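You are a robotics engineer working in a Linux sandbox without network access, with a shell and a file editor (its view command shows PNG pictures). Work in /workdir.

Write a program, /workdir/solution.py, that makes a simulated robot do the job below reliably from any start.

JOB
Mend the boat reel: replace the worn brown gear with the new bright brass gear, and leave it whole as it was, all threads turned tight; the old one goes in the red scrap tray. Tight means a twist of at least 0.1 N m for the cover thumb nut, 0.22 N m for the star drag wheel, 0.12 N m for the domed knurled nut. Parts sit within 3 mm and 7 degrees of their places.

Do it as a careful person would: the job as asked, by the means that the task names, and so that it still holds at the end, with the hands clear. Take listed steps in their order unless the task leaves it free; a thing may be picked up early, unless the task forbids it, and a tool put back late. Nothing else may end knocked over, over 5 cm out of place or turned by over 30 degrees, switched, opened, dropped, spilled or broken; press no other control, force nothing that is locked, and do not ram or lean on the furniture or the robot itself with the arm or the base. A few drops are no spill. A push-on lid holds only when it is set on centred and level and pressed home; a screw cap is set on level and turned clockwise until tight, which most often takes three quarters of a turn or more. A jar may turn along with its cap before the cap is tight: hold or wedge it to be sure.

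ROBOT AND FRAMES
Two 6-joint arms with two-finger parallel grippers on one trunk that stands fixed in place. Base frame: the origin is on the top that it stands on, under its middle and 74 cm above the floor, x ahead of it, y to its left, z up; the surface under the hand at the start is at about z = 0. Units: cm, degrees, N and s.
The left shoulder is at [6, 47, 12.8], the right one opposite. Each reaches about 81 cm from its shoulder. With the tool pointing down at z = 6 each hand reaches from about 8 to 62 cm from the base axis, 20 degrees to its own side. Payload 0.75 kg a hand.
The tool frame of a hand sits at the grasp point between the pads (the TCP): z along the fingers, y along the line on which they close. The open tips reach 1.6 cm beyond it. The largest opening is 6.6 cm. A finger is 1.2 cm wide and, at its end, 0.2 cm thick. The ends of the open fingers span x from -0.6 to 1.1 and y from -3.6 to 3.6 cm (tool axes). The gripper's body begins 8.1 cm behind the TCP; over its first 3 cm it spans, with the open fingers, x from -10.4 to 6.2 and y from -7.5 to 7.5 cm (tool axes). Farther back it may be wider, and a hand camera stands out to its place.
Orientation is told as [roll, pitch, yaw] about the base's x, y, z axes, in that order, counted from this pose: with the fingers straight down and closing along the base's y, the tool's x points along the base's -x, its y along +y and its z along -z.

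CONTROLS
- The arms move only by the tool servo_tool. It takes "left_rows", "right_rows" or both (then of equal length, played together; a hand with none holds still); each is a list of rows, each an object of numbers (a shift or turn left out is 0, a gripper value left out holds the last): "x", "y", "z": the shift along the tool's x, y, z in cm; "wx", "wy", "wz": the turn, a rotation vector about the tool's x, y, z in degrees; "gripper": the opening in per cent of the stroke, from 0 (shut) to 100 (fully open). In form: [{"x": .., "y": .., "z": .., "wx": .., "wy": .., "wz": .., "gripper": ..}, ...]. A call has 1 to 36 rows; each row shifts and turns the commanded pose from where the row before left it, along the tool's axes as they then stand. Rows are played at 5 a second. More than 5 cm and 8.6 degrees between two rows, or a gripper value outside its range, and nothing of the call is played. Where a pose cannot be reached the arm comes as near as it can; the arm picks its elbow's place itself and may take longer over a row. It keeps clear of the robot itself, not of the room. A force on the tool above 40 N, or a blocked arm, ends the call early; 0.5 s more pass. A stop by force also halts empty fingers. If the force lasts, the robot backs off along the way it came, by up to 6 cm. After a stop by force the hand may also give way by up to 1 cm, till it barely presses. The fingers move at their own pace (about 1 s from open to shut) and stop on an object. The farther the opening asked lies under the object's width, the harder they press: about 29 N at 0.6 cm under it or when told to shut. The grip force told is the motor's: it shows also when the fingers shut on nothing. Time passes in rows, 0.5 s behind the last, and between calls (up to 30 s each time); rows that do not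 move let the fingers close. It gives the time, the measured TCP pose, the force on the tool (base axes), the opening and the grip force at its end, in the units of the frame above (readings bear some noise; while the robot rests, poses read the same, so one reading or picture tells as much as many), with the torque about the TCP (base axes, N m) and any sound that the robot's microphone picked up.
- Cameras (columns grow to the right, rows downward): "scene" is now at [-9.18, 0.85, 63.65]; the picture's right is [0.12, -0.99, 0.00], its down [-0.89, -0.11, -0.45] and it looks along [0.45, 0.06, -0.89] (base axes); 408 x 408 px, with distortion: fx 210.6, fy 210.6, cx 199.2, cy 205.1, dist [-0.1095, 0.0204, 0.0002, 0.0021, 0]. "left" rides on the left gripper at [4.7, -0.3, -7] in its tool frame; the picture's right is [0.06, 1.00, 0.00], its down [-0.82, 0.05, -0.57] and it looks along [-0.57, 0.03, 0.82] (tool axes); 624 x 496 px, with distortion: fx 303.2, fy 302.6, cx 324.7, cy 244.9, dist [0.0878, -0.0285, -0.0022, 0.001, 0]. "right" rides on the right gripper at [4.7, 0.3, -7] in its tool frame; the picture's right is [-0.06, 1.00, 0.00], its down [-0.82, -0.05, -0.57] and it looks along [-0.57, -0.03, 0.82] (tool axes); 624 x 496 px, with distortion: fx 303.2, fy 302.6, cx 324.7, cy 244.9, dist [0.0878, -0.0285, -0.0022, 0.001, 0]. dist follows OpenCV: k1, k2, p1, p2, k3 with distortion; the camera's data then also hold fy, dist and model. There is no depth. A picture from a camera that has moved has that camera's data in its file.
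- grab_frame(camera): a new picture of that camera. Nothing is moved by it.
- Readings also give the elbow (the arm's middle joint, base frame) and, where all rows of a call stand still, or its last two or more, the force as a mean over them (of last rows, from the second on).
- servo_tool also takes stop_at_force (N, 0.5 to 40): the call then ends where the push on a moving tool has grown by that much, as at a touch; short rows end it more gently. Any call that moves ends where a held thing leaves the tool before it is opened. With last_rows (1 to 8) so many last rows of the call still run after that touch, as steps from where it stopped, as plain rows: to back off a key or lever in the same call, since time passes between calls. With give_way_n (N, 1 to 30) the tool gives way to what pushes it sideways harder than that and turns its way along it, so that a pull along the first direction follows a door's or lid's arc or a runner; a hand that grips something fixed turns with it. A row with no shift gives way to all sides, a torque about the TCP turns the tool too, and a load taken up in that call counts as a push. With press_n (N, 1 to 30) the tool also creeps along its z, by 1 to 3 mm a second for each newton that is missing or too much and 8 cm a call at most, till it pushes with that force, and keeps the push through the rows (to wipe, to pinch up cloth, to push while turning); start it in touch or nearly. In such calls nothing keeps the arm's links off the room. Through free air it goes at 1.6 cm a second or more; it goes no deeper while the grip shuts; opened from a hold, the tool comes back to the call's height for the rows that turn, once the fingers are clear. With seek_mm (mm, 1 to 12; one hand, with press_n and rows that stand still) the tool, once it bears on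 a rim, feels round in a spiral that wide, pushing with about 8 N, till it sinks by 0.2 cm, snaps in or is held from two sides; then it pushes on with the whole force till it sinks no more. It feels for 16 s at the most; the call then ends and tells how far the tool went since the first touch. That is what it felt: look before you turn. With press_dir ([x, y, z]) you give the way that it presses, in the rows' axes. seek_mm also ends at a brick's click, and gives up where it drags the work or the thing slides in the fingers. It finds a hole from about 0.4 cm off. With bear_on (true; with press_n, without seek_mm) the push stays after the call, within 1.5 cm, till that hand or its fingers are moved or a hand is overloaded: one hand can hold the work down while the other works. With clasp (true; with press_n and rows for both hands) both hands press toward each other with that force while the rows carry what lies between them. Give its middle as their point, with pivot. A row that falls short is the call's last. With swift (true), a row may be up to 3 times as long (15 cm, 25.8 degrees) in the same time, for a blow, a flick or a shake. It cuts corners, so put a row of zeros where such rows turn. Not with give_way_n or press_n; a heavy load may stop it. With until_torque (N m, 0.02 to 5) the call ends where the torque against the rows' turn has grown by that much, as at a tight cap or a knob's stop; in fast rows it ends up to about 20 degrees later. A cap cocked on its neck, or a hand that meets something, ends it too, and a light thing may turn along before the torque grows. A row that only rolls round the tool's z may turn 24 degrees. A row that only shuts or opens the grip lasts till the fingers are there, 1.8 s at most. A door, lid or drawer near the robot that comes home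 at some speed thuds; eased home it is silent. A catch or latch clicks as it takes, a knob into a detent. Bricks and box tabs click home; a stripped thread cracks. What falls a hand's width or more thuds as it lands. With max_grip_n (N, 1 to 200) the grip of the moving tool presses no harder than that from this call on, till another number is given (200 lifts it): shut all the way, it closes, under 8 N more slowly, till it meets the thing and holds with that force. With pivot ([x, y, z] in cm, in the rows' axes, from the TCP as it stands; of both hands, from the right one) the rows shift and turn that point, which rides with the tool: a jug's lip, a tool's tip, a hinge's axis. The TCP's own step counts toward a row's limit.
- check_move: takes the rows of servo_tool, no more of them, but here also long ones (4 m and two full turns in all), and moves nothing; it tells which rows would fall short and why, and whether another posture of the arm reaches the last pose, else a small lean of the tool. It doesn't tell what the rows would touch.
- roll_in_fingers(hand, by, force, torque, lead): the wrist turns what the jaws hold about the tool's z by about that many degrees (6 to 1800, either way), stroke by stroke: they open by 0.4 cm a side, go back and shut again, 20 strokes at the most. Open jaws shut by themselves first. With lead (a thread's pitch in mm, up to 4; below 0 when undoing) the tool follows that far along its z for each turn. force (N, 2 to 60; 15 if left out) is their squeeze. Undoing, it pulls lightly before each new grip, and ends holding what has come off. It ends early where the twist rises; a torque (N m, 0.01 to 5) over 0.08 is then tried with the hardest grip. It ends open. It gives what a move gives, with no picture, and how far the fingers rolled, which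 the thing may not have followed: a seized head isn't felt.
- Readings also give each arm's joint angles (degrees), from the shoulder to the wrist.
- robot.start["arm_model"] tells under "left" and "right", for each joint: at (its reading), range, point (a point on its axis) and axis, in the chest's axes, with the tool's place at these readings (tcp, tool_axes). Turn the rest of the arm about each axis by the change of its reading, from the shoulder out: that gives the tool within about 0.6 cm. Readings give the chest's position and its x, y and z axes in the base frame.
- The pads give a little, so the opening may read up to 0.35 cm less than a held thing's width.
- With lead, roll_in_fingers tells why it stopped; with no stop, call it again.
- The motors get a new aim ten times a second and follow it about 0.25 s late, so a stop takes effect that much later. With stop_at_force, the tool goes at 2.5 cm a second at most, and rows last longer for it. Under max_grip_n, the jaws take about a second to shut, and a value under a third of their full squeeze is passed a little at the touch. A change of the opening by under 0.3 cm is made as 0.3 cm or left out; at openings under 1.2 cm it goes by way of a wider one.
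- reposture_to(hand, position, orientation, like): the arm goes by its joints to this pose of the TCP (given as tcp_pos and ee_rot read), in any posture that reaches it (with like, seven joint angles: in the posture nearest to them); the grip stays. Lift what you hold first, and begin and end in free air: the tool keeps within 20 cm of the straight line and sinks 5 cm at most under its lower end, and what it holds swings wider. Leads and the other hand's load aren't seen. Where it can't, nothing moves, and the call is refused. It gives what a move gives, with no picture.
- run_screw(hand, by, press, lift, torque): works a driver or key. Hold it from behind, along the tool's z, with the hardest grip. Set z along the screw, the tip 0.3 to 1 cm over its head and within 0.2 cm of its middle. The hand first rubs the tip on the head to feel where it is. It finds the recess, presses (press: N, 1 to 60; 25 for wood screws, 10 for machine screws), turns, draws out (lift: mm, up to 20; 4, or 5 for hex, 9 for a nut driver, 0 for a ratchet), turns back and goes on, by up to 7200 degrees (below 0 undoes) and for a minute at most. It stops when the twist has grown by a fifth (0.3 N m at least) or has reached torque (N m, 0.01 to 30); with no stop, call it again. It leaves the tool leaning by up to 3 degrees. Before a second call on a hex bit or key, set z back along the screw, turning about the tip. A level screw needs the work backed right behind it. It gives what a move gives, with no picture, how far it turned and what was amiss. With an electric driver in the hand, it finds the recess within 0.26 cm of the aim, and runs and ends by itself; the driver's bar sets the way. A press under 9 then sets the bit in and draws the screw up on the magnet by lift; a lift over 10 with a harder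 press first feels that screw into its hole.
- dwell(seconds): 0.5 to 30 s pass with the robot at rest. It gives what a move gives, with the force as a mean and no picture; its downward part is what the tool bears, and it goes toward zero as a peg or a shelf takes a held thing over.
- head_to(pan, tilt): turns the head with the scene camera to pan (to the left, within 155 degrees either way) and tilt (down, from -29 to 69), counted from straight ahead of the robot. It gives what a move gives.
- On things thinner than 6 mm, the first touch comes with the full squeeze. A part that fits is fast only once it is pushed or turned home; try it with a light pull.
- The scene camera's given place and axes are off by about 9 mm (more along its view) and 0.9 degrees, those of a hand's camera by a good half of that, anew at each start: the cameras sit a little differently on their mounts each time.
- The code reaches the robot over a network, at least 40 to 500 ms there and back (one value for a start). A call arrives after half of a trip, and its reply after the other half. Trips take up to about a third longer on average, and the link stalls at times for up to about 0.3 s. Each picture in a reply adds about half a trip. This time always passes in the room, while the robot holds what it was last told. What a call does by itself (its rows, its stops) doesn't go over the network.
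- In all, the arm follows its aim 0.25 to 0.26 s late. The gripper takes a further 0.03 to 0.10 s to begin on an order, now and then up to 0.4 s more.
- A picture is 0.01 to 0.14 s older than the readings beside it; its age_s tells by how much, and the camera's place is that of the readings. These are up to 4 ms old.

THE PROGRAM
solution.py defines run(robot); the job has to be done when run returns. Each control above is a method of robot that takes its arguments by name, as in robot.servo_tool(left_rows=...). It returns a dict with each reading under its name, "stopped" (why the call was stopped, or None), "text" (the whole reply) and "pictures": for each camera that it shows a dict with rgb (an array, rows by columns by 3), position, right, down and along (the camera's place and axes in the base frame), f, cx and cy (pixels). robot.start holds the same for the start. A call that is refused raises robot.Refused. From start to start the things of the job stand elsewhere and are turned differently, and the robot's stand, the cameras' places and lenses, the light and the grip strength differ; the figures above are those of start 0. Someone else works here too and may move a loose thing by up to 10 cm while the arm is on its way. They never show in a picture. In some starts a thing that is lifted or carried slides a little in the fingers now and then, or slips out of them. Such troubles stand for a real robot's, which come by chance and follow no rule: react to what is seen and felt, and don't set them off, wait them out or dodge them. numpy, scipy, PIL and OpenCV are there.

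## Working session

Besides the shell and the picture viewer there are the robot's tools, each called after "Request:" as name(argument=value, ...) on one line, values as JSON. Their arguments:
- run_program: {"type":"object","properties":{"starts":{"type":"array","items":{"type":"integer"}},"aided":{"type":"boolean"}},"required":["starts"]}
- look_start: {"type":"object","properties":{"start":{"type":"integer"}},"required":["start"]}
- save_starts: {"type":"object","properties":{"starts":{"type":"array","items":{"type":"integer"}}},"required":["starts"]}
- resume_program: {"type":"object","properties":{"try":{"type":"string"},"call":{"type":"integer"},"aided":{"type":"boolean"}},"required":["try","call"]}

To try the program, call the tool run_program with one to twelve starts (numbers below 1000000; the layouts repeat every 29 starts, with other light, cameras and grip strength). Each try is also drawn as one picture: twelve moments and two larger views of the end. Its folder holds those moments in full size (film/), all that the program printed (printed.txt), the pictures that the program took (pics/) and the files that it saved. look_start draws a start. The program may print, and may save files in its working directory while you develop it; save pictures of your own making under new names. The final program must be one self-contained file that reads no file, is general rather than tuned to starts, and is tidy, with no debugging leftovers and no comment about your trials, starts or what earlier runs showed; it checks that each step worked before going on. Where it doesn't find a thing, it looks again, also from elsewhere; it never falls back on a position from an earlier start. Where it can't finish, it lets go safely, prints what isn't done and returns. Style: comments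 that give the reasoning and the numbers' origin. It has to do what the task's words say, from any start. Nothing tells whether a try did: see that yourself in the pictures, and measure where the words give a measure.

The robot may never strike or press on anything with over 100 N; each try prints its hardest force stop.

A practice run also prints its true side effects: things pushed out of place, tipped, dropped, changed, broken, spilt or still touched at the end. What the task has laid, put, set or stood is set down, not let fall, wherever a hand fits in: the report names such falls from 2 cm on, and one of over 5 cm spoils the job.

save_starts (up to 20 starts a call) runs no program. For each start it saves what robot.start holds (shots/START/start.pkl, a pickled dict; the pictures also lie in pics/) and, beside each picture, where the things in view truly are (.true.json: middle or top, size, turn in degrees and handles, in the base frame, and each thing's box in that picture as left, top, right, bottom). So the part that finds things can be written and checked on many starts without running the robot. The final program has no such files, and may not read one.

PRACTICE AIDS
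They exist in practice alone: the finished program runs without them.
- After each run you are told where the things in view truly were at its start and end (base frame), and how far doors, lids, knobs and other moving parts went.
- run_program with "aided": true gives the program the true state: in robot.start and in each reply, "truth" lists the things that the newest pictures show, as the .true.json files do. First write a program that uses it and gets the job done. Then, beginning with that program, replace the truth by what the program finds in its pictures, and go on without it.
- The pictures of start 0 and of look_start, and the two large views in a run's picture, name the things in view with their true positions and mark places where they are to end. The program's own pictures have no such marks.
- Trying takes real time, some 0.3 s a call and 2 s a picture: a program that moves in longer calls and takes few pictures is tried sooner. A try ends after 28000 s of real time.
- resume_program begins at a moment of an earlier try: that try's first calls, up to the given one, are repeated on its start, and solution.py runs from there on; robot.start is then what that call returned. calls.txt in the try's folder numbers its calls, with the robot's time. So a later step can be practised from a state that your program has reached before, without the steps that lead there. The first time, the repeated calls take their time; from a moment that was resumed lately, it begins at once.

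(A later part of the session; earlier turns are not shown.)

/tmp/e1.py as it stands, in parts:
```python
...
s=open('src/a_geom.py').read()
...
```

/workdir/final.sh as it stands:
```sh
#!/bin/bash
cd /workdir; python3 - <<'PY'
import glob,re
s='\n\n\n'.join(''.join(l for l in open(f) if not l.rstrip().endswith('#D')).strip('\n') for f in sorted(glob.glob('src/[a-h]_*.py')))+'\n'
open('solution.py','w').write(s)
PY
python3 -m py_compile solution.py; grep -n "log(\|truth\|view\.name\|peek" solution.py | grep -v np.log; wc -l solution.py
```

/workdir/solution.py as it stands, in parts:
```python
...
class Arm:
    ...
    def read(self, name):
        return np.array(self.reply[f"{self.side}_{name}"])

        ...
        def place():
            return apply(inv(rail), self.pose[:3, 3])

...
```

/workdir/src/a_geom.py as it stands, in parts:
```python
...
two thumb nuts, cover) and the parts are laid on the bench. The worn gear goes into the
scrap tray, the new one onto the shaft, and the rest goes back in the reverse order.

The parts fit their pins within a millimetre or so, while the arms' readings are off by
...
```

```bash
cd /workdir && cat src/d_models.py src/e_eye.py src/f_bench.py
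```

```text
# ----------------------------------------------------------------------------
# The reel and its parts. All sizes were measured in close-up pictures.
# The reel's frame lies on the bench under the shaft, with y toward the studs;
# a part's frame lies at its foot, on the axis of its hole.
# ----------------------------------------------------------------------------

STUDS = [(2.1, 4.13), (-2.1, 4.13)]
SPOOL = (0, 2.51)
SHAFT_TOP, STUD_TOP = 15.6, 11.5
PITCH = 0.1     # of all the threads


def drum(stuff, z0, z1, radius, top=None, at=(0, 0), edges="bts", corners=32, **options):
    return Solid(stuff, z0, z1, circle(radius, at, corners), circle(top or radius, at, corners), edges, **options)


def ring(z, radius, at=(0, 0), edges="T"):
    """The rim of a hole or washer, on a top ("T") or an underside ("B")."""
    return drum("ring", z - 0.01, z, radius, at=at, edges=edges, corners=int(8 + 16 * radius))


def cover_plan(inset):
    points = np.vstack([circle(2.37 - inset, corners=96)] + [circle(0.78 - inset, at) for at in STUDS])
    hull = cv2.convexHull(points.astype(np.float32))[:, 0].astype(float)
    hull = np.vstack([hull, hull[:1]])
    way = np.r_[0, np.cumsum(np.linalg.norm(np.diff(hull, axis=0), axis=1))]
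    marks = np.arange(80) * way[-1] / 80
    return np.c_[np.interp(marks, way, hull[:, 0]), np.interp(marks, way, hull[:, 1])]


FRAME = [Solid("cream", 0, 1.15, box(-6.22, 9.29, -4.34, 9.36), edges="bt", per_side=20),
         Solid("cream", 1.15, 8.2, box(5.5, 8.41, 0.92, 4.1), edges="ts", per_side=6, per_upright=6),
         drum("steel", 1.15, 7.94, 4.85, at=SPOOL, edges="", corners=16),
         drum("maroon", 7.94, 8.4, 4.94, at=SPOOL, edges="bt", corners=96),
         drum("brass", 8.4, 13.9, 0.5, edges="ts", corners=20, per_upright=12),
         drum("steel", 13.9, 15.3, 0.31, edges="s", corners=20, per_upright=5)]
FRAME += [drum("steel", 10.7, 11.4, 0.25, at=at, edges="s", corners=12) for at in STUDS]

DOME = [drum("brass", -0.05, 1.25, 1.02, edges="Bts", per_upright=5), drum("brass", 1.25, 1.5, 1.02, 0.6, edges="ts"),
        ring(-0.05, 0.42, edges="B")]
NUT = [drum("steel", 0.27, 1.37, 1.01, edges="BTs"), ring(1.37, 0.29),
       drum("hub", 0, 0.27, 0.51, edges="B", corners=20), ring(0, 0.27, edges="B")]
SLEEVE = [drum("white", 0, 2.4, 0.9, edges="BTs", per_upright=6), ring(2.4, 0.54), ring(0, 0.54, edges="B")]
HANDLE = [Solid("steel", 0.3, 0.48, box(-0.6, 0.6, -5.82, 5.82), edges="bt", per_side=24),
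          drum("steel", 0, 0.57, 0.91, edges="bT"), ring(0.57, 0.33)]
HANDLE += [drum("black", *sizes, at=(0, y), edges=edges, corners=20) for y in (5.13, -5.13)
           for sizes, edges in (((1.06, 2.86, 0.77, 1.04), "bts"), ((2.86, 3.3, 1.04, 0.86), "ts"))]
KNOB_GRIPS = [hand_down((0, y, 3.9), yaw) for y in (5.13, -5.13) for yaw in (0, 180)]     # to stand it up
STAR = [Solid("brass", 0.11, 0.86, np.array([[0.7, -0.58], [2.91, -0.29], [2.91, 0.29], [0.7, 0.58]]),
              edges="bt", per_side=6).moved(upright(yaw=72 * k - 90)) for k in range(5)]
STAR += [drum("brass", 0, 1.04, 1.15, edges="bT"), ring(1.04, 0.67)]
COVER = [Solid("maroon", 0, 2.0, cover_plan(0), per_side=2), Solid("maroon", 2.0, 2.2, cover_plan(0.25), edges="t"),
         drum("steel", 2.2, 2.92, 1.43, edges="T"), ring(2.92, 0.97)] + [ring(2.2, 0.32, at) for at in STUDS]
WORN_GEAR = [drum("brown", 0, 0.97, 1.8, edges="Bt", corners=48), ring(0.99, 1.5),
             drum("hub", 0.97, 1.44, 1.02, edges="T"), ring(1.44, 0.54), ring(0, 0.54, edges="B")]
NEW_GEAR = [drum("teeth", 0, 1.0, 1.84, edges="T", corners=36), drum("hub", 1.0, 1.48, 0.99, edges="T"),
            ring(1.48, 0.57), drum("teeth", 0, 0.01, 1.78, edges="B", corners=36), ring(0, 0.57, edges="B")]


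class Part:
    """A loose part: its shape, its seat on the reel, and how it is held.

    `grips` are poses of the hand in the part's frame, `width` is what the jaws read on it,
    `period` the turn after which it looks the same (0 if it is round). A threaded part has
    a `thread` length, and has to be turned `tight` (N m). After a fall it may lie at one of its
    `leans`; a `reversible` part is as good upside down."""

    def __init__(self, name, solids, seat, grips, width, period=0, thread=0.0, tight=0.0,
                 leans=(0, 90, 180), reversible=False):
        self.name, self.solids, self.seat, self.width = name, solids, pose(seat), width
        self.period, self.thread, self.tight = period, thread, tight
        self.keyed = period >= 180      # it has to go back turned as it was
        self.grips = [upright(yaw=yaw) @ grip for yaw in np.arange(0, 360, period or 15) for grip in grips]
        self.crank = spacing(grips[0][:3, 3], 0)
        self.opening = min(STROKE, 1.15 * width + 0.9)
        self.pin_top = STUD_TOP if solids in (NUT, COVER) else SHAFT_TOP
        self.points = np.vstack([points for solid in solids for points in (solid.corners, solid.samples[:, :3])])
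        self.middle = (self.points.min(0) + self.points.max(0)) / 2
        self.radius = np.linalg.norm((self.points - self.middle)[:, :2], axis=1).max()
        self.turns, self.undone = 360 * thread / PITCH, 0.0     # degrees from the seat: to the thread's end, and now
        self.leans, self.flip, self.tumbled = leans, 180 if reversible else 360, False
        self.is_at("reel", self.seat)

    def attitudes(self, step):
        """The ways it may lie, at headings that many degrees apart, or 8 mm at its rim if that is less."""
        step = min(step, np.degrees(0.8 / self.radius))
        return [upright(yaw=yaw) @ pose(axes=rot([0, np.radians(lean), 0]))
                for lean in (self.leans if self.tumbled else [0])
                for yaw in np.arange(0, 360 if lean == 90 else self.period or 1, step if lean == 90 else min(step, 12))]

    @property
    def skew(self):
        """How far the fingers that hold it are pitched off its axis."""
        return wrap(np.degrees(np.arctan2(self.pose[0, 2], -self.pose[2, 2])), self.flip)

    def is_at(self, where, m):
        """Its pose is kept in the frame of the "reel" or the "hand"; in the base frame when it
        is on the "bench", and when it is "lost" (then it tells where it was last)."""
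        self.where, self.pose = where, m


def reel_parts():
    """From the top down. The fingertips reach 1.6 cm beyond the TCP: each grip leaves them
    just clear of the part below. The star is taken by the tips of two arms; the line between
    them passes its axis by 0.6 cm, which is half a pad's width."""
    def at(*place, yaw=0):
        return [hand_down(place, yaw)]
    return [Part("domed nut", DOME, (0, 0, 14.5), at(0, 0, 1.9), 1.96, thread=0.6, tight=0.12),
            Part("handle", HANDLE, (0, 0, 13.9), at(0, -0.2, 1.6, yaw=-90), 1.72, 180, leans=(0, 90)),
            Part("star drag wheel", STAR, (0, 0, 12.7), at(0, -0.45, 1.6, yaw=90), 5.46, 72, 0.4, 0.22, (0,), True),
            Part("spacer sleeve", SLEEVE, (0, 0, 10.3), at(0, 0, 3.0), 1.68, leans=(0, 90), reversible=True),
            Part("far thumb nut", NUT, (*STUDS[0], 10.6), at(0, 0, 1.85), 1.85, thread=0.6, tight=0.1),
            Part("near thumb nut", NUT, (*STUDS[1], 10.6), at(0, 0, 1.85), 1.85, thread=0.6, tight=0.1),
            Part("cover", COVER, (0, 0, 8.4), at(0, 0.6, 2.3, yaw=-90) + at(0, 1.25, 2.3, yaw=90), 4.96, 360),
            Part("worn gear", WORN_GEAR, (0, 0, 8.8), at(0, 0, 1.8), 3.7, reversible=True),
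            Part("new gear", NEW_GEAR, (0, 0, 8.8), at(0, 0, 1.8), 3.7)]


class Hand(Arm):
    """An arm with its camera."""

    def __init__(self, robot, side):
        super().__init__(robot, side)
        self.mount = None       # the camera's pose on the hand
        self.reel = None        # the reel's pose, as this arm's readings have it
        self.sightings = []

    def look(self):
        view = View(self.robot.grab_frame(camera=self.side)["pictures"][self.side])
        if self.mount is None:
            self.mount = inv(self.pose) @ view.place
        view.place = self.pose @ self.mount
        view.screens = placed(finger_solids(self.width), inv(self.mount))
        return view

    def holds(self, part):
        return abs(self.width - part.width) < 0.4

    def reach_down(self, part, goal, *tolerances):
        """Lower the open fingers round the part; they may meet the ground just short of the goal."""
        if not self.creep(goal, 0.4):
            short = -apply(inv(goal), self.pose[:3, 3])[2]
            if short > 0.45:
                raise Trouble(f"the fingers do not get down round the {part.name}")
            goal = backed(goal, short)
        self.settle(goal, *tolerances)

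    def close_on(self, part):
        self.relax()
        for _ in range(3):      # a call ends early when the part shifts into the grip
            if not self.play([self.aim] * 3, 0):
                break
        if not self.holds(part):
            raise Trouble(f"the fingers did not get hold of the {part.name}")

    def calibrate_camera(self):
        views, openings = [], []
        for opening in (1.6, 3.2, 4.8, STROKE):
            self.grip(opening)
            views.append(self.look())
            openings.append(self.width)
        self.mount, quality = find_mount(views, openings, self.mount)
        return quality

    def calibrate_joints(self, reel):
        """Joint offsets (and the reel's place) that explain all sightings of the level reel."""
        def misses(x):
            parts = [x[:6] / np.radians(1.5)]
            for joints, m, firmness in self.sightings:
                miss = to_six(inv(upright([x[6], x[7], 0], x[8])) @ self.forward(joints + x[:6]) @ self.mount @ m)
                # What offsets cannot explain (play, sag) comes to 0.7 mm and 0.15 degrees.
                spread = np.linalg.inv(firmness) + np.diag(np.r_[[0.07] * 3, np.radians([0.15] * 3)] ** 2)
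                parts.append(np.linalg.solve(np.linalg.cholesky(spread), miss))
            return np.concatenate(parts)
        x = least_squares(misses, np.r_[self.offsets, reel[:2, 3], yaw_of(reel)], loss="soft_l1", f_scale=2).x
        self.offsets = x[:6]
        return upright([x[6], x[7], 0], x[8])


# ----------------------------------------------------------------------------
# The bench: what lies where, and where there is room
# ----------------------------------------------------------------------------

CELL = 0.5
CELLS = np.stack(np.meshgrid(np.arange(-12, 52, CELL), np.arange(-52, 52, CELL), [0.0], indexing="ij"), -1)[:, :, 0]


def cell_of(points):
    index = np.round((np.asarray(points)[..., :2] - CELLS[0, 0, :2]) / CELL).astype(int)
    return tuple(np.clip(index, 0, np.array(CELLS.shape[:2]) - 1).T)


def disc(radius):
    return cv2.getStructuringElement(cv2.MORPH_ELLIPSE, (2 * int(radius / CELL) + 1,) * 2)


class Overview:
    """A map of the bench from one picture of the scene camera."""

    def __init__(self, view):
        self.view = view
        pixels = view.where(CELLS)
        red, yellow, light = (cv2.GaussianBlur(lookup(image, pixels), (0, 0), 0.6)
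                              for image in (view.redness, view.yellowness, view.rgb[..., 1]))
        # The bench is the least red third of what lies in front of the robot.
        near = (spacing(CELLS, (15, 0, 0)) < 25) & (light > 0.6 * np.median(light))
        bench = near & (red < np.percentile(red[near], 35))
        light = light / np.median(light[bench])
        self.bare = ((np.abs(red - np.median(red[bench])) < 0.028) & (np.abs(yellow - np.median(yellow[bench])) < 0.04)
                     & (light > 0.55) & view.shows(pixels))
        # The leaflets and the other reel's board are white, and unlike any of our parts they
        # cover over 40 square cm. What lies on them is not ours.
        white = ~self.bare & (red < 0.08) & (yellow < 0.13) & (light > 0.7)
        white = cv2.morphologyEx(white.astype(np.uint8), cv2.MORPH_OPEN, disc(0.5))
        _, patches, sizes, _ = cv2.connectedComponentsWithStats(white)
        white[sizes[patches, cv2.CC_STAT_AREA] * CELL ** 2 < 40] = 0
        self.foreign = cv2.morphologyEx(cv2.morphologyEx(white, cv2.MORPH_CLOSE, disc(5)), cv2.MORPH_OPEN, disc(4)) > 0

    def red_patches(self, height):
        """Middle and sides of every sizeable red patch, taken to lie at that height."""
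        red = self.view.tinted("red", self.view.where(CELLS + [0, 0, height])).astype(np.uint8)
        red = cv2.morphologyEx(red, cv2.MORPH_CLOSE, disc(1))
        for contour in cv2.findContours(red, cv2.RETR_EXTERNAL, cv2.CHAIN_APPROX_NONE)[0]:
            (y, x), sides, _ = cv2.minAreaRect(contour)
            if min(sides) * CELL > 4:
                yield CELLS[0, 0] + [x * CELL, y * CELL, 0], np.sort(sides) * CELL, cv2.contourArea(contour) * CELL ** 2

    def reel(self, solids):
        """The reel's pose: its outline is tried at every heading on every red patch."""
        view, tries = self.view, []
        for middle, _, _ in self.red_patches(8.4):
            for yaw in range(0, 360, 15):
                guess = upright(middle, yaw) @ pose((-SPOOL[0], -SPOOL[1], 0))
                tries.append(slide_level(view, guess, solids, (*SPOOL, 8.4), 3))
        guesses = [inv(view.place) @ guess for guess, _ in sorted(tries, key=lambda t: -t[1])[:4]]
        fits = [Fit(view, m, solids, [], m, np.array([2, 2, 0.5, 0.5, 0.5, 10])) for m in guesses]
        best = max(fits, key=lambda fit: fit.quality, default=None)
        if best and best.quality > 0.55:
            m = view.place @ best.m
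            return upright(m[:3, 3] * [1, 1, 0], yaw_of(m))
        return None

    def tray(self):
        """The middle of the scrap tray's floor: a full red rectangle of 10 by 12 cm."""
        for middle, sides, area in self.red_patches(1.5):
            if np.abs(sides - [10, 12]).max() < 1.6 and area > 0.87 * sides.prod():
                return middle + [0, 0, 0.4]
        return None


def slide_level(view, guess, solids, middle, radius):
    """Like slide, for a pose in the base frame that keeps its height and attitude; radius in cm."""
    m = inv(view.place) @ guess
    found, score = slide(view, m, solids, view.screens, 2 + radius * view.focal[0] / max(apply(m, middle)[2], 1))
    eye, before = view.place[:3, 3], apply(guess, middle)
    ray = apply(view.place @ found, middle) - eye
    return pose(eye + ray * (before[2] - eye[2]) / min(ray[2], -1e-3) - before) @ guess, score


def resting(part, place, attitude):
    """The part's pose when it lies in that attitude with its middle over the place."""
    middle = apply(attitude, part.middle)
    return pose(np.subtract(place, [middle[0], middle[1], apply(attitude, part.points)[:, 2].min()])) @ attitude


def floor_under(view, part, m, ledges):
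    """The height of what a part lies on; one view of the part itself hardly shows it.

    The colour round it does: the yellow board is 8 mm thick, the red tray's floor 4 mm. A
    fallen part may also lie on one of the ledges (solids)."""
    middle, eye = apply(m, part.middle), view.place[:3, 3]
    low_eye = eye - [0, 0, middle[2] - apply(m, part.points)[:, 2].min()]
    for ledge in sorted(ledges, key=lambda ledge: -ledge.corners[:, 2].max()):
        top = ledge.corners[:, 2].max()
        if ledge.gaps((low_eye + (middle - eye) * (top - low_eye[2]) / (middle - eye)[2])[None])[0] < 0.05:
            return top, False
    around = np.c_[circle(part.radius + 0.6, middle[:2]), np.full(32, 0.4)]
    yellow, red = (view.share(stuff, around) for stuff in ("brass", "red"))
    return 0.8 * (yellow > 0.5) + 0.4 * (red > 0.5), 0.1 < yellow < 0.9


def bore_shows(view, m):
    """Does the domed nut turn its dark bore to the camera? Its outline is much the same either way up."""
    mouth, face = (np.median(lookup(view.rgb[..., 1], view.pixel(apply(m, np.c_[circle(radius), np.zeros(32)]))[None]))
                   for radius in (0.15, 0.7))
    return inv(m)[2, 3] < 0 and mouth < 0.6 * face


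def locate(view, part, radius, ledges):
    """The best fit to a loose part near its last pose. It may have been turned, it may have
    tumbled, and on the edge of something it may lean."""
    def slid(guess, within):
        return slide_level(view, guess, part.solids, part.middle, within)

    def fit(guess, *doubt):
        m = inv(view.place) @ slid(guess, 1)[0]
        return Fit(view, m, part.solids, view.screens, m, np.array(doubt), (7, 5, 4, 3, 2, 2))

    def lying(rough):
        floor, on_edge = floor_under(view, part, rough, ledges if part.tumbled else [])
        eye, middle = view.place[:3, 3], apply(rough, part.middle)
        middle += (eye - middle) * (floor - apply(rough, part.points)[:, 2].min()) / (eye - middle)[2]
        level = resting(part, [*middle[:2], floor], settled(rough))
        up = np.abs(level[2, :3])       # in the part's own axes
        return fit(level, *(1 - 0.8 * up), *(1 + 14 * up)), level, on_edge

    def merit(candidate):       # in doubt it has not moved, and it is upright
        flat, level, _ = candidate
        bore = part.solids is DOME and bore_shows(view, flat.m)
        return flat.evidence + 0.01 * (candidate is found[0]) + 0.03 * level[2, 2] + 0.2 * bore

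    rough = slid(part.pose, radius)[0]
    found = [lying(part.pose), lying(rough)]
    if part.tumbled or found[1][0].quality < 0.6:
        place = [*apply(part.pose, part.middle)[:2], apply(part.pose, part.points)[:, 2].min()]
        tries = [slid(resting(part, place, attitude), radius) for attitude in part.attitudes(15)]
        tries.sort(key=lambda t: -t[1])
        for lean in part.leans:
            found += map(lying, [guess for guess, _ in tries if abs(lean_of(guess) - lean) < 1][:4])
    flat, level, on_edge = max(found, key=merit)
    if (flat.quality > 0.6 or view.washed_out) and not on_edge:
        return flat
    middle = pose(apply(level, part.middle))
    tilts = [middle @ pose((0, 0, 0.55 * side), rot(0.3 * np.r_[axis, 0])) @ inv(middle) @ level
             for axis in circle(1, corners=6) for side in [1 if apply(level, part.points)[:, 2].min() < 0.6 else -0.4]]
    leaning = [fit(guess, 1, 1, 0.4, 10, 10, 15) for guess in [rough] + tilts if lean_of(inv(level) @ guess) < 45]
    return max([flat] + [f for f in leaning if f.quality > 0.55], key=lambda f: f.quality + 0.08 * (f is flat))


def sightings_of(part, view, tiles, allowed):
    """Scores and poses, near these points, at which the view seems to show the part; `allowed` marks cells."""
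    near = cv2.dilate(allowed.astype(np.uint8), disc(2)) > 0
    tiles = tiles[near[cell_of(tiles)] & view.sees(tiles + [0, 0, 1], 10)]
    if not len(tiles):
        return []
    busy = cv2.dilate(np.max(view.edge_maps(), 0), np.ones((25, 25)))
    tiles = tiles[lookup(busy, view.where(tiles)[None] + BORDER)[0] > 0.5]
    tries = [slide_level(view, resting(part, tile, attitude), part.solids, part.middle, 2)
             for tile in tiles for attitude in part.attitudes(40)]
    found = []
    for guess, score in sorted(tries, key=lambda t: -t[1]):
        m, middle = inv(view.place) @ guess, apply(guess, part.middle)
        if score > 0.3 and allowed[cell_of(middle)] and view.sees(middle[None])[0]:
            fit = Fit(view, m, part.solids, view.screens, m, np.array([0.5, 0.5, 0.5, 8, 8, 8]), (4, 3, 2))
            tiny = part.radius * view.focal[0] / m[2, 3] < 4.2     # pixels: any speck may look like that
            found.append(((score + fit.quality) / 2 * min(1, fit.tint + 0.2) * (0.8 if tiny else 1), guess))
        if len(found) == 60:
            break
    return found
```

```bash
cd /workdir && python3 - <<'PY'
p='src/a_geom.py'; s=open(p).read()
old="scrap tray, the new one onto the shaft, and the rest goes back in the reverse order.\n"
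new="scrap tray, the new one onto the shaft, and the rest goes back in the reverse order. Each\nthread is tightened by the twist that the wrist feels; last, the handle is turned to its place.\n"
assert old in s
open(p,'w').write(s.replace(old,new))
PY
./final.sh && cp solution.py backup/final_080.py && awk 'length>120' solution.py | wc -l; python3 -m pyflakes solution.py 2>&1 | head
```

```text
1876 solution.py
0
python3.13: No module named pyflakes
```

Request:
run_program(starts=[3001,3002,3003,3004,3005,3006,3007,3008,3009,3010])

```text
start 3001: the program ran to its end; ended at 1687 s after 1199 calls; force stops 0; side effects: none; picture: runs/080_start3001/film.png
truly, at the start (base frame, cm): bright brass gear middle [33.6, -16.8, 1.2], turned -46.0 degrees; gear case cover middle [27.0, -9.0, 9.9], turned -90.0 degrees; white spacer sleeve middle [27.0, -10.3, 11.5], turned -90.0 degrees; twin knob handle middle [27.0, -10.3, 15.6], turned -90.0 degrees; cover thumb nut middle [29.1, -6.2, 11.3], turned -90.0 degrees; cover thumb nut middle [24.9, -6.2, 11.3], turned -90.0 degrees; star drag wheel middle [27.0, -10.5, 13.2], turned -90.0 degrees; domed knurled nut middle [27.0, -10.3, 15.3], turned -90.0 degrees; red scrap tray top [26.3, 8.0, 0.4], turned -90.0 degrees; surf reel rotor middle [35.6, 40.5, 3.7], turned -90.0 degrees; pinion bearing middle [24.8, 42.8, 1.6], turned -90.0 degrees; roller clutch middle [24.8, 36.2, 1.6], turned -90.0 degrees; yellow parts board middle [31.2, -31.0, 0.9], turned -90.0 degrees; white parts board middle [32.2, 35.0, 0.8], turned -90.0 degrees; surf reel spool middle [35.8, 28.8, 3.0], turned -90.0 degrees; clutch hood middle [25.3, 28.5, 1.7], turned -90.0 degrees
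truly, at the end (base frame, cm): gear case cover middle [27.0, -9.1, 9.9], turned -90.0 degrees; twin knob handle middle [27.0, -10.3, 15.6], turned -90.0 degrees; cover thumb nut middle [24.9, -6.2, 11.3], turned 65.0 degrees; star drag wheel middle [27.2, -10.3, 13.2], turned -11.0 degrees; domed knurled nut middle [27.0, -10.3, 15.3], turned 43.0 degrees; worn brown gear middle [26.2, 8.3, 1.2], turned -103.0 degrees; red scrap tray top [26.3, 8.0, 0.4], turned -90.0 degrees; surf reel rotor middle [35.6, 40.5, 3.7], turned -90.0 degrees; pinion bearing middle [24.8, 42.8, 1.6], turned -90.0 degrees; roller clutch middle [24.8, 36.2, 1.6], turned -90.0 degrees; surf reel spool middle [35.8, 28.8, 3.0], turned -90.0 degrees; white parts board middle [32.2, 35.0, 0.8], turned -90.0 degrees; clutch hood middle [25.3, 28.5, 1.7], turned -90.0 degrees; yellow parts board middle [31.2, -31.0, 0.9], turned -90.0 degrees; leaflet middle [60.7, 54.0, 13.3], turned -90.0 degrees; leaflet middle [58.3, -20.0, 13.3], turned -82.0 degrees

start 3002: the program ran to its end; ended at 2093 s after 1162 calls; force stops 0; side effects: none; picture: runs/080_start3002/film.png
truly, at the start (base frame, cm): bright brass gear middle [16.5, -18.9, 1.6], turned 155.0 degrees; gear case cover middle [22.0, 1.0, 9.9], turned -90.0 degrees; twin knob handle middle [22.0, -0.3, 15.6], turned -90.0 degrees; cover thumb nut middle [24.1, 3.8, 11.3], turned -90.0 degrees; cover thumb nut middle [19.9, 3.8, 11.3], turned -90.0 degrees; star drag wheel middle [22.0, -0.5, 13.2], turned -90.0 degrees; domed knurled nut middle [22.0, -0.3, 15.3], turned -90.0 degrees; red scrap tray top [21.3, 18.0, 0.4], turned -90.0 degrees; red scrap tray middle [21.3, 18.0, 1.1], turned -90.0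 degrees; yellow parts board middle [20.3, -23.0, 0.9], turned -78.0 degrees; leaflet middle [52.8, 3.2, 13.3], turned -82.0 degrees; surf reel spool middle [30.8, 38.8, 3.0], turned -90.0 degrees; clutch hood middle [20.3, 38.5, 1.7], turned -90.0 degrees
truly, at the end (base frame, cm): gear case cover middle [22.0, 1.0, 9.9], turned -89.0 degrees; white spacer sleeve middle [22.0, -0.3, 11.5], turned 166.0 degrees; twin knob handle middle [22.0, -0.3, 15.6], turned -91.0 degrees; cover thumb nut middle [24.1, 3.8, 11.3], turned 42.0 degrees; cover thumb nut middle [19.9, 3.8, 11.3], turned -45.0 degrees; star drag wheel middle [22.1, -0.1, 13.2], turned 61.0 degrees; domed knurled nut middle [22.0, -0.3, 15.3], turned -106.0 degrees; worn brown gear middle [21.9, 18.7, 1.2], turned -94.0 degrees; red scrap tray top [21.3, 18.0, 0.4], turned -90.0 degrees; surf reel spool middle [30.8, 38.8, 3.0], turned -90.0 degrees; surf reel rotor middle [30.6, 50.5, 3.7], turned -90.0 degrees; clutch hood middle [20.3, 38.5, 1.7], turned -90.0 degrees; white parts board middle [27.2, 45.0, 0.8], turned -90.0 degrees; roller clutch middle [19.8, 46.2, 1.6], turned -90.0 degrees; pinion bearing middle [19.8, 52.8, 1.6], turned -90.0 degrees; yellow parts board middle [20.3, -23.0, 0.9], turned -78.0 degrees

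start 3003: the program ran to its end; ended at 1909 s after 1165 calls; force stops 0; side effects: none; picture: runs/080_start3003/film.png
truly, at the start (base frame, cm): bright brass gear middle [22.3, -19.6, 1.6], turned -105.0 degrees; gear case cover middle [27.0, 6.0, 9.9], turned -90.0 degrees; white spacer sleeve middle [27.0, 4.7, 11.5], turned -90.0 degrees; twin knob handle middle [27.0, 4.7, 15.6], turned -90.0 degrees; cover thumb nut middle [29.1, 8.8, 11.3], turned -90.0 degrees; cover thumb nut middle [24.9, 8.8, 11.3], turned -90.0 degrees; star drag wheel middle [27.0, 4.5, 13.2], turned -90.0 degrees; domed knurled nut middle [27.0, 4.7, 15.3], turned -90.0 degrees; red scrap tray top [26.3, 23.0, 0.4], turned -90.0 degrees; red scrap tray middle [26.3, 23.0, 1.1], turned -90.0 degrees; yellow parts board middle [26.9, -19.9, 0.9], turned -100.0 degrees; surf reel spool middle [35.8, 43.8, 3.0], turned -90.0 degrees; clutch hood middle [25.3, 43.5, 1.7], turned -90.0 degrees; leaflet middle [58.0, 6.8, 13.3], turned -97.0 degrees; white parts board middle [32.2, 50.0, 0.8], turned -90.0 degrees; roller clutch middle [24.8, 51.2, 1.6], turned -90.0 degrees
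truly, at the end (base frame, cm): gear case cover middle [27.0, 6.0, 9.9], turned -90.0 degrees; twin knob handle middle [27.0, 4.7, 15.6], turned -92.0 degrees; cover thumb nut middle [29.1, 8.8, 11.3], turned 47.0 degrees; cover thumb nut middle [24.9, 8.8, 11.3], turned 90.0 degrees; star drag wheel middle [26.9, 4.9, 13.2], turned 132.0 degrees; domed knurled nut middle [27.0, 4.7, 15.3], turned 14.0 degrees; worn brown gear middle [25.5, 22.9, 1.2], turned -79.0 degrees; red scrap tray top [26.3, 23.0, 0.4], turned -90.0 degrees; surf reel spool middle [35.8, 43.8, 3.0], turned -90.0 degrees; clutch hood middle [25.3, 43.5, 1.7], turned -90.0 degrees; roller clutch middle [24.8, 51.2, 1.6], turned -90.0 degrees; white parts board middle [32.2, 50.0, 0.8], turned -90.0 degrees; surf reel rotor middle [35.6, 55.5, 3.7], turned -90.0 degrees; pinion bearing middle [24.8, 57.8, 1.6], turned -90.0 degrees; red scrap tray middle [26.3, 23.0, 1.1], turned -90.0 degrees; yellow parts board middle [26.9, -19.9, 0.9], turned -100.0 degrees

start 3004: the program ran to its end; ended at 2099 s after 2266 calls; force stops 19, the hardest at 40 N; side effects: bt cover is still touched; picture: runs/080_start3004/film.png
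truly, at the start (base frame, cm): bright brass gear middle [34.7, -9.1, 1.2], turned 20.0 degrees; gear case cover middle [27.0, 1.0, 9.9], turned -90.0 degrees; white spacer sleeve middle [27.0, -0.3, 11.5], turned -90.0 degrees; twin knob handle middle [27.0, -0.3, 15.6], turned -90.0 degrees; cover thumb nut middle [29.1, 3.8, 11.3], turned -90.0 degrees; cover thumb nut middle [24.9, 3.8, 11.3], turned -90.0 degrees; star drag wheel middle [27.0, -0.5, 13.2], turned -90.0 degrees; domed knurled nut middle [27.0, -0.3, 15.3], turned -90.0 degrees; red scrap tray top [26.3, 18.0, 0.4], turned -90.0 degrees; red scrap tray middle [26.3, 18.0, 1.1], turned -90.0 degrees; yellow parts board middle [31.9, -23.8, 0.9], turned -83.0 degrees; leaflet middle [58.2, -4.2, 13.3], turned -81.0 degrees; clutch hood middle [25.3, 38.5, 1.7], turned -90.0 degrees; surf reel spool middle [35.8, 38.8, 3.0], turned -90.0 degrees
truly, at the end (base frame, cm): bright brass gear middle [27.0, -0.3, 9.6], turned 142.0 degrees; gear case cover middle [26.2, 39.2, 31.5], turned -1.0 degrees; white spacer sleeve middle [16.2, 18.8, 1.2], turned -93.0 degrees; twin knob handle middle [13.5, -5.9, 1.7], turned -112.0 degrees; cover thumb nut middle [10.0, 15.3, 0.7], turned -75.0 degrees; cover thumb nut middle [5.0, 12.5, 0.7], turned -77.0 degrees; star drag wheel middle [13.0, 8.6, 0.5], turned 119.0 degrees; domed knurled nut middle [16.8, 13.1, 0.8], turned -71.0 degrees; worn brown gear middle [25.8, 17.3, 1.2], turned -37.0 degrees; red scrap tray top [26.3, 18.0, 0.4], turned -90.0 degrees; surf reel spool middle [35.8, 38.8, 3.0], turned -90.0 degrees; clutch hood middle [25.3, 38.5, 1.7], turned -90.0 degrees; roller clutch middle [24.8, 46.2, 1.6], turned -90.0 degrees; surf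 reel rotor middle [35.6, 50.5, 3.7], turned -90.0 degrees; white parts board middle [32.2, 45.0, 0.8], turned -90.0 degrees; pinion bearing middle [24.8, 52.8, 1.6], turned -90.0 degrees
Stopped, because the cover does not go onto its pin.
Not done: mount the cover, mount the near thumb nut, mount the far thumb nut, mount the spacer sleeve, mount the star drag wheel, mount the handle, fasten the domed nut, inspect the worn gear

start 3005: the program ran to its end; ended at 1833 s after 1253 calls; force stops 0; side effects: none; picture: runs/080_start3005/film.png
truly, at the start (base frame, cm): bright brass gear middle [9.4, -23.6, 0.8], turned -130.0 degrees; gear case cover middle [27.0, -4.0, 9.9], turned -90.0 degrees; white spacer sleeve middle [27.0, -5.3, 11.5], turned -90.0 degrees; twin knob handle middle [27.0, -5.3, 15.6], turned -90.0 degrees; cover thumb nut middle [29.1, -1.2, 11.3], turned -90.0 degrees; cover thumb nut middle [24.9, -1.2, 11.3], turned -90.0 degrees; star drag wheel middle [27.0, -5.5, 13.2], turned -90.0 degrees; domed knurled nut middle [27.0, -5.3, 15.3], turned -90.0 degrees; red scrap tray top [26.3, 13.0, 0.4], turned -90.0 degrees; surf reel rotor middle [35.6, 45.5, 3.7], turned -90.0 degrees; pinion bearing middle [24.8, 47.8, 1.6], turned -90.0 degrees; roller clutch middle [24.8, 41.2, 1.6], turned -90.0 degrees; surf reel spool middle [35.8, 33.8, 3.0], turned -90.0 degrees; yellow parts board middle [31.2, -26.0, 0.9], turned -90.0 degrees; white parts board middle [32.2, 40.0, 0.8], turned -90.0 degrees; clutch hood middle [25.3, 33.5, 1.7], turned -90.0 degrees
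truly, at the end (base frame, cm): gear case cover middle [27.0, -4.1, 9.9], turned -90.0 degrees; twin knob handle middle [27.0, -5.3, 15.6], turned -91.0 degrees; cover thumb nut middle [24.9, -1.2, 11.3], turned 49.0 degrees; star drag wheel middle [27.2, -5.3, 13.2], turned -10.0 degrees; domed knurled nut middle [27.0, -5.3, 15.3], turned 33.0 degrees; worn brown gear middle [26.2, 12.7, 1.2], turned -85.0 degrees; red scrap tray top [26.3, 13.0, 0.4], turned -90.0 degrees; surf reel spool middle [35.8, 33.8, 3.0], turned -90.0 degrees; roller clutch middle [24.8, 41.2, 1.6], turned -90.0 degrees; surf reel rotor middle [35.6, 45.5, 3.7], turned -90.0 degrees; clutch hood middle [25.3, 33.5, 1.7], turned -90.0 degrees; pinion bearing middle [24.8, 47.8, 1.6], turned -90.0 degrees; white parts board middle [32.2, 40.0, 0.8], turned -90.0 degrees; yellow parts board middle [31.2, -26.0, 0.9], turned -90.0 degrees; red scrap tray middle [26.3, 13.0, 1.1], turned -90.0 degrees; leaflet middle [60.7, 59.0, 13.3], turned -90.0 degrees

start 3006: the program ran to its end; ended at 1911 s after 1139 calls; force stops 0; side effects: none; picture: runs/080_start3006/film.png
truly, at the start (base frame, cm): bright brass gear middle [15.6, -15.4, 1.6], turned 45.0 degrees; gear case cover middle [22.0, 1.0, 9.9], turned -90.0 degrees; white spacer sleeve middle [22.0, -0.3, 11.5], turned -90.0 degrees; twin knob handle middle [22.0, -0.3, 15.6], turned -90.0 degrees; cover thumb nut middle [24.1, 3.8, 11.3], turned -90.0 degrees; cover thumb nut middle [19.9, 3.8, 11.3], turned -90.0 degrees; star drag wheel middle [22.0, -0.5, 13.2], turned -90.0 degrees; domed knurled nut middle [22.0, -0.3, 15.3], turned -90.0 degrees; red scrap tray top [21.3, 18.0, 0.4], turned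 -90.0 degrees; red scrap tray middle [21.3, 18.0, 1.1], turned -90.0 degrees; yellow parts board middle [16.7, -22.5, 0.9], turned -116.0 degrees; leaflet middle [51.2, 3.5, 13.3], turned -73.0 degrees; surf reel spool middle [30.8, 38.8, 3.0], turned -90.0 degrees; clutch hood middle [20.3, 38.5, 1.7], turned -90.0 degrees
truly, at the end (base frame, cm): gear case cover middle [22.0, 1.0, 9.9], turned -90.0 degrees; twin knob handle middle [22.0, -0.3, 15.6], turned -88.0 degrees; cover thumb nut middle [24.1, 3.8, 11.3], turned 114.0 degrees; cover thumb nut middle [19.9, 3.8, 11.3], turned 40.0 degrees; star drag wheel middle [22.1, -0.1, 13.2], turned 63.0 degrees; domed knurled nut middle [22.0, -0.3, 15.3], turned 42.0 degrees; worn brown gear middle [20.8, 17.8, 1.2], turned -111.0 degrees; red scrap tray top [21.3, 18.0, 0.4], turned -90.0 degrees; surf reel spool middle [30.8, 38.8, 3.0], turned -90.0 degrees; clutch hood middle [20.3, 38.5, 1.7], turned -90.0 degrees; surf reel rotor middle [30.6, 50.5, 3.7], turned -90.0 degrees; white parts board middle [27.2, 45.0, 0.8], turned -90.0 degrees; roller clutch middle [19.8, 46.2, 1.6], turned -90.0 degrees; pinion bearing middle [19.8, 52.8, 1.6], turned -90.0 degrees; yellow parts board middle [16.7, -22.5, 0.9], turned -116.0 degrees; red scrap tray middle [21.3, 18.0, 1.1], turned -90.0 degrees

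start 3007: the program ran to its end; ended at 1916 s after 1276 calls; force stops 0; side effects: none; picture: runs/080_start3007/film.png
truly, at the start (base frame, cm): bright brass gear middle [22.4, -15.9, 1.6], turned -24.0 degrees; gear case cover middle [22.0, -4.0, 9.9], turned -90.0 degrees; twin knob handle middle [22.0, -5.3, 15.6], turned -90.0 degrees; cover thumb nut middle [24.1, -1.2, 11.3], turned -90.0 degrees; cover thumb nut middle [19.9, -1.2, 11.3], turned -90.0 degrees; star drag wheel middle [22.0, -5.5, 13.2], turned -90.0 degrees; domed knurled nut middle [22.0, -5.3, 15.3], turned -90.0 degrees; red scrap tray top [21.3, 13.0, 0.4], turned -90.0 degrees; red scrap tray middle [21.3, 13.0, 1.1], turned -90.0 degrees; yellow parts board middle [24.7, -28.1, 0.9], turned -75.0 degrees; leaflet middle [56.2, -12.9, 13.3], turned -92.0 degrees; surf reel spool middle [30.8, 33.8, 3.0], turned -90.0 degrees; clutch hood middle [20.3, 33.5, 1.7], turned -90.0 degrees; white parts board middle [27.2, 40.0, 0.8], turned -90.0 degrees
truly, at the end (base frame, cm): gear case cover middle [22.0, -4.1, 9.9], turned -90.0 degrees; twin knob handle middle [22.0, -5.3, 15.6], turned -89.0 degrees; cover thumb nut middle [19.9, -1.2, 11.3], turned -25.0 degrees; star drag wheel middle [21.8, -5.3, 13.2], turned 169.0 degrees; domed knurled nut middle [22.0, -5.3, 15.3], turned 30.0 degrees; worn brown gear middle [21.0, 13.0, 1.2], turned -94.0 degrees; red scrap tray top [21.2, 13.4, 0.4], turned -90.0 degrees; surf reel spool middle [30.8, 33.8, 3.0], turned -90.0 degrees; surf reel rotor middle [30.6, 45.5, 3.7], turned -90.0 degrees; white parts board middle [27.2, 40.0, 0.8], turned -90.0 degrees; roller clutch middle [19.8, 41.2, 1.6],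 turned -90.0 degrees; clutch hood middle [20.3, 33.5, 1.7], turned -90.0 degrees; pinion bearing middle [19.8, 47.8, 1.6], turned -90.0 degrees; yellow parts board middle [24.7, -28.1, 0.9], turned -75.0 degrees; leaflet middle [55.7, 59.0, 13.3], turned -90.0 degrees; red scrap tray middle [21.2, 13.4, 1.1], turned -90.0 degrees

start 3008: the program ran to its end; ended at 1670 s after 1187 calls; force stops 0; side effects: none; picture: runs/080_start3008/film.png
truly, at the start (base frame, cm): bright brass gear middle [33.6, -14.4, 1.2], turned -25.0 degrees; gear case cover middle [27.0, -4.0, 9.9], turned -90.0 degrees; twin knob handle middle [27.0, -5.3, 15.6], turned -90.0 degrees; cover thumb nut middle [29.1, -1.2, 11.3], turned -90.0 degrees; cover thumb nut middle [24.9, -1.2, 11.3], turned -90.0 degrees; star drag wheel middle [27.0, -5.5, 13.2], turned -90.0 degrees; domed knurled nut middle [27.0, -5.3, 15.3], turned -90.0 degrees; red scrap tray top [26.3, 13.0, 0.4], turned -90.0 degrees; surf reel rotor middle [35.6, 45.5, 3.7], turned -90.0 degrees; pinion bearing middle [24.8, 47.8, 1.6], turned -90.0 degrees; roller clutch middle [24.8, 41.2, 1.6], turned -90.0 degrees; surf reel spool middle [35.8, 33.8, 3.0], turned -90.0 degrees; white parts board middle [32.2, 40.0, 0.8], turned -90.0 degrees; clutch hood middle [25.3, 33.5, 1.7], turned -90.0 degrees; yellow parts board middle [33.7, -29.2, 0.9], turned -107.0 degrees; leaflet middle [60.7, -8.5, 13.3], turned -89.0 degrees
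truly, at the end (base frame, cm): gear case cover middle [27.0, -4.0, 9.9], turned -90.0 degrees; twin knob handle middle [27.0, -5.3, 15.6], turned -90.0 degrees; cover thumb nut middle [24.9, -1.2, 11.3], turned 94.0 degrees; star drag wheel middle [27.2, -5.4, 13.2], turned -31.0 degrees; domed knurled nut middle [27.0, -5.3, 15.3], turned -156.0 degrees; worn brown gear middle [26.7, 13.5, 1.2], turned -54.0 degrees; red scrap tray top [26.3, 13.0, 0.4], turned -90.0 degrees; surf reel spool middle [35.8, 33.8, 3.0], turned -90.0 degrees; surf reel rotor middle [35.6, 45.5, 3.7], turned -90.0 degrees; roller clutch middle [24.8, 41.2, 1.6], turned -90.0 degrees; clutch hood middle [25.3, 33.5, 1.7], turned -90.0 degrees; pinion bearing middle [24.8, 47.8, 1.6], turned -90.0 degrees; white parts board middle [32.2, 40.0, 0.8], turned -90.0 degrees; yellow parts board middle [33.7, -29.2, 0.9], turned -107.0 degrees; red scrap tray middle [26.3, 13.0, 1.1], turned -90.0 degrees; leaflet middle [60.7, 59.0, 13.3], turned -90.0 degrees

start 3009: the program ran to its end; ended at 1725 s after 1202 calls; force stops 0; side effects: none; picture: runs/080_start3009/film.png
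truly, at the start (base frame, cm): bright brass gear middle [28.9, -19.9, 1.6], turned -138.0 degrees; gear case cover middle [27.0, 1.0, 9.9], turned -90.0 degrees; white spacer sleeve middle [27.0, -0.3, 11.5], turned -90.0 degrees; twin knob handle middle [27.0, -0.3, 15.6], turned -90.0 degrees; cover thumb nut middle [29.1, 3.8, 11.3], turned -90.0 degrees; cover thumb nut middle [24.9, 3.8, 11.3], turned -90.0 degrees; star drag wheel middle [27.0, -0.5, 13.2], turned -90.0 degrees; domed knurled nut middle [27.0, -0.3, 15.3], turned -90.0 degrees; red scrap tray top [26.3, 18.0, 0.4], turned -90.0 degrees; red scrap tray middle [26.3, 18.0, 1.1], turned -90.0 degrees; yellow parts board middle [29.3, -22.7, 0.9], turned -97.0 degrees; leaflet middle [56.4, 10.4, 13.3], turned -88.0 degrees; clutch hood middle [25.3, 38.5, 1.7], turned -90.0 degrees; surf reel spool middle [35.8, 38.8, 3.0], turned -90.0 degrees
truly, at the end (base frame, cm): gear case cover middle [27.0, 1.0, 9.9], turned -90.0 degrees; white spacer sleeve middle [27.0, -0.3, 11.5], turned -94.0 degrees; twin knob handle middle [27.0, -0.3, 15.6], turned -91.0 degrees; cover thumb nut middle [29.1, 3.8, 11.3], turned 60.0 degrees; cover thumb nut middle [24.9, 3.8, 11.3], turned 65.0 degrees; star drag wheel middle [26.8, -0.1, 13.2], turned 134.0 degrees; domed knurled nut middle [27.0, -0.3, 15.3], turned -34.0 degrees; worn brown gear middle [25.4, 17.5, 1.2], turned -130.0 degrees; red scrap tray top [26.3, 18.0, 0.4], turned -90.0 degrees; surf reel spool middle [35.8, 38.8, 3.0], turned -90.0 degrees; clutch hood middle [25.3, 38.5, 1.7], turned -90.0 degrees; roller clutch middle [24.8, 46.2, 1.6], turned -90.0 degrees; surf reel rotor middle [35.6, 50.5, 3.7], turned -90.0 degrees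; white parts board middle [32.2, 45.0, 0.8], turned -90.0 degrees; pinion bearing middle [24.8, 52.8, 1.6], turned -90.0 degrees; yellow parts board middle [29.3, -22.7, 0.9], turned -97.0 degrees

start 3010: the program ran to its end; ended at 1828 s after 1184 calls; force stops 0; side effects: none; picture: runs/080_start3010/film.png
truly, at the start (base frame, cm): bright brass gear middle [8.2, -22.9, 1.3], turned -166.0 degrees; gear case cover middle [22.0, 1.0, 9.9], turned -90.0 degrees; twin knob handle middle [22.0, -0.3, 15.6], turned -90.0 degrees; cover thumb nut middle [24.1, 3.8, 11.3], turned -90.0 degrees; cover thumb nut middle [19.9, 3.8, 11.3], turned -90.0 degrees; star drag wheel middle [22.0, -0.5, 13.2], turned -90.0 degrees; domed knurled nut middle [22.0, -0.3, 15.3], turned -90.0 degrees; red scrap tray top [21.3, 18.0, 0.4], turned -90.0 degrees; red scrap tray middle [21.3, 18.0, 1.1], turned -90.0 degrees; yellow parts board middle [19.2, -21.1, 0.9], turned -77.0 degrees; leaflet middle [55.0, 0.5, 13.3], turned -85.0 degrees; surf reel spool middle [30.8, 38.8, 3.0], turned -90.0 degrees; clutch hood middle [20.3, 38.5, 1.7], turned -90.0 degrees
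truly, at the end (base frame, cm): gear case cover middle [22.0, 0.9, 9.9], turned -90.0 degrees; twin knob handle middle [22.0, -0.3, 15.6], turned -92.0 degrees; cover thumb nut middle [24.1, 3.8, 11.3], turned 65.0 degrees; cover thumb nut middle [19.9, 3.8, 11.3], turned 128.0 degrees; star drag wheel middle [22.1, -0.1, 13.2], turned 61.0 degrees; domed knurled nut middle [22.0, -0.3, 15.3], turned 52.0 degrees; worn brown gear middle [20.7, 17.9, 1.2], turned -83.0 degrees; red scrap tray top [21.3, 18.0, 0.4], turned -90.0 degrees; surf reel spool middle [30.8, 38.8, 3.0], turned -90.0 degrees; surf reel rotor middle [30.6, 50.5, 3.7], turned -90.0 degrees; clutch hood middle [20.3, 38.5, 1.7], turned -90.0 degrees; white parts board middle [27.2, 45.0, 0.8], turned -90.0 degrees; roller clutch middle [19.8, 46.2, 1.6], turned -90.0 degrees; pinion bearing middle [19.8, 52.8, 1.6], turned -90.0 degrees; yellow parts board middle [19.2, -21.1, 0.9], turned -77.0 degrees; red scrap tray middle [21.3, 18.0, 1.1], turned -90.0 degrees
```

View /workdir/runs/080_start3004/film.png

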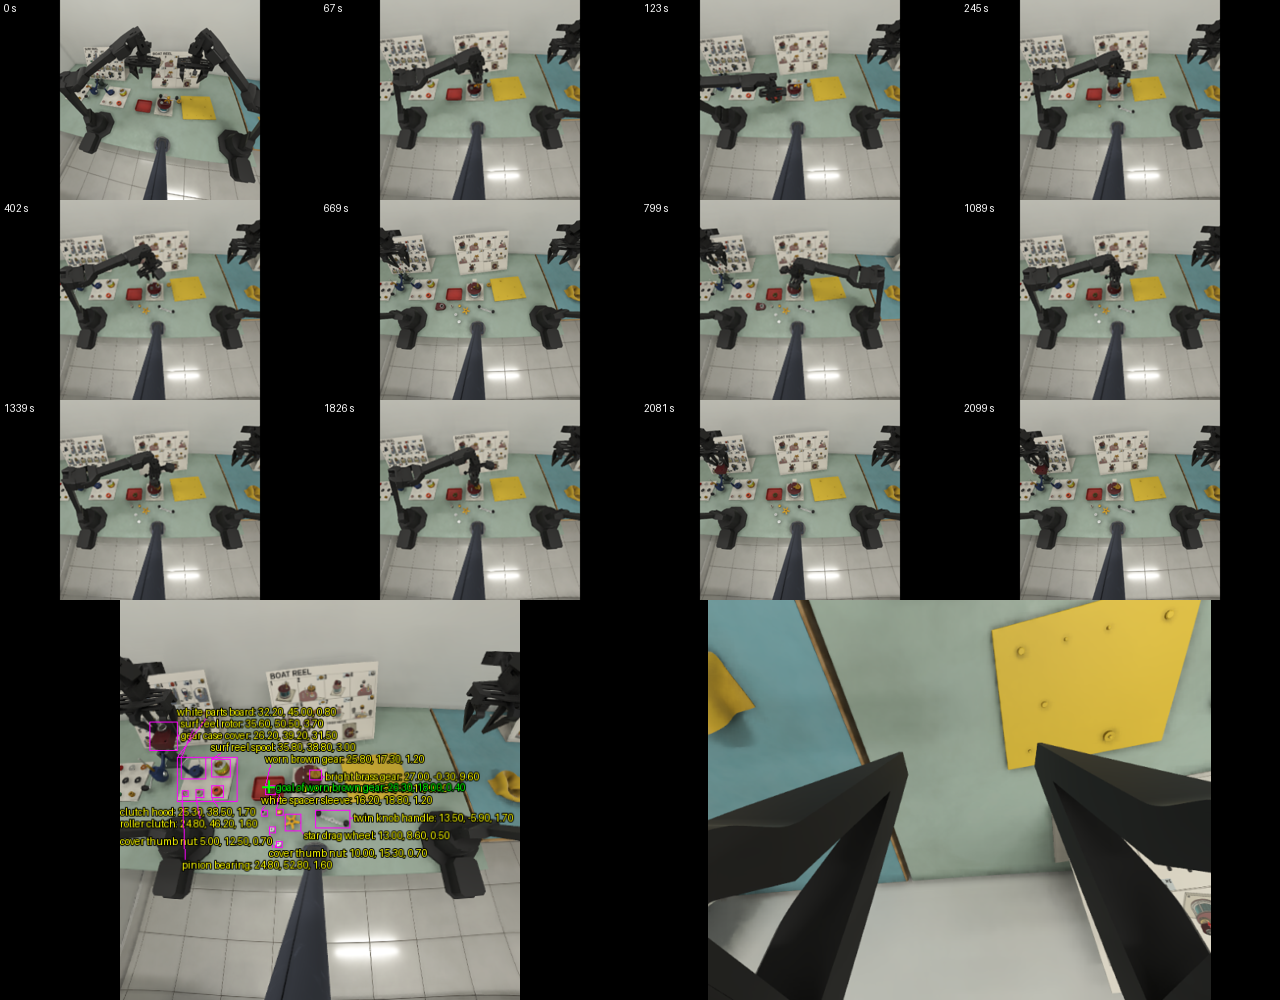

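```bash
cd /workdir; ls runs/080_start3004 runs/080_start3004/pics | head -30; ls runs/080_start3004/pics | wc -l; sed -n 1,5p runs/080_start3004/calls.txt | cut -c1-300; grep -n -i "stop" runs/080_start3004/calls.txt | cut -c1-260 | head -40
```

```text
runs/080_start3004:
calls.txt
film
film.png
pics
printed.txt
solution.py

runs/080_start3004/pics:
000_left.json
000_left.png
000_right.json
000_right.png
000_scene.json
000_scene.png
005_scene.json
005_scene.png
009_left.json
009_left.png
011_left.json
011_left.png
013_left.json
013_left.png
015_left.json
015_left.png
018_left.json
018_left.png
020_left.json
020_left.png
022_left.json
204
1 3.6 s servo_tool
2 7.5 s servo_tool
3 8.7 s head_to
4 8.7 s grab_frame
5 13.9 s servo_tool
```

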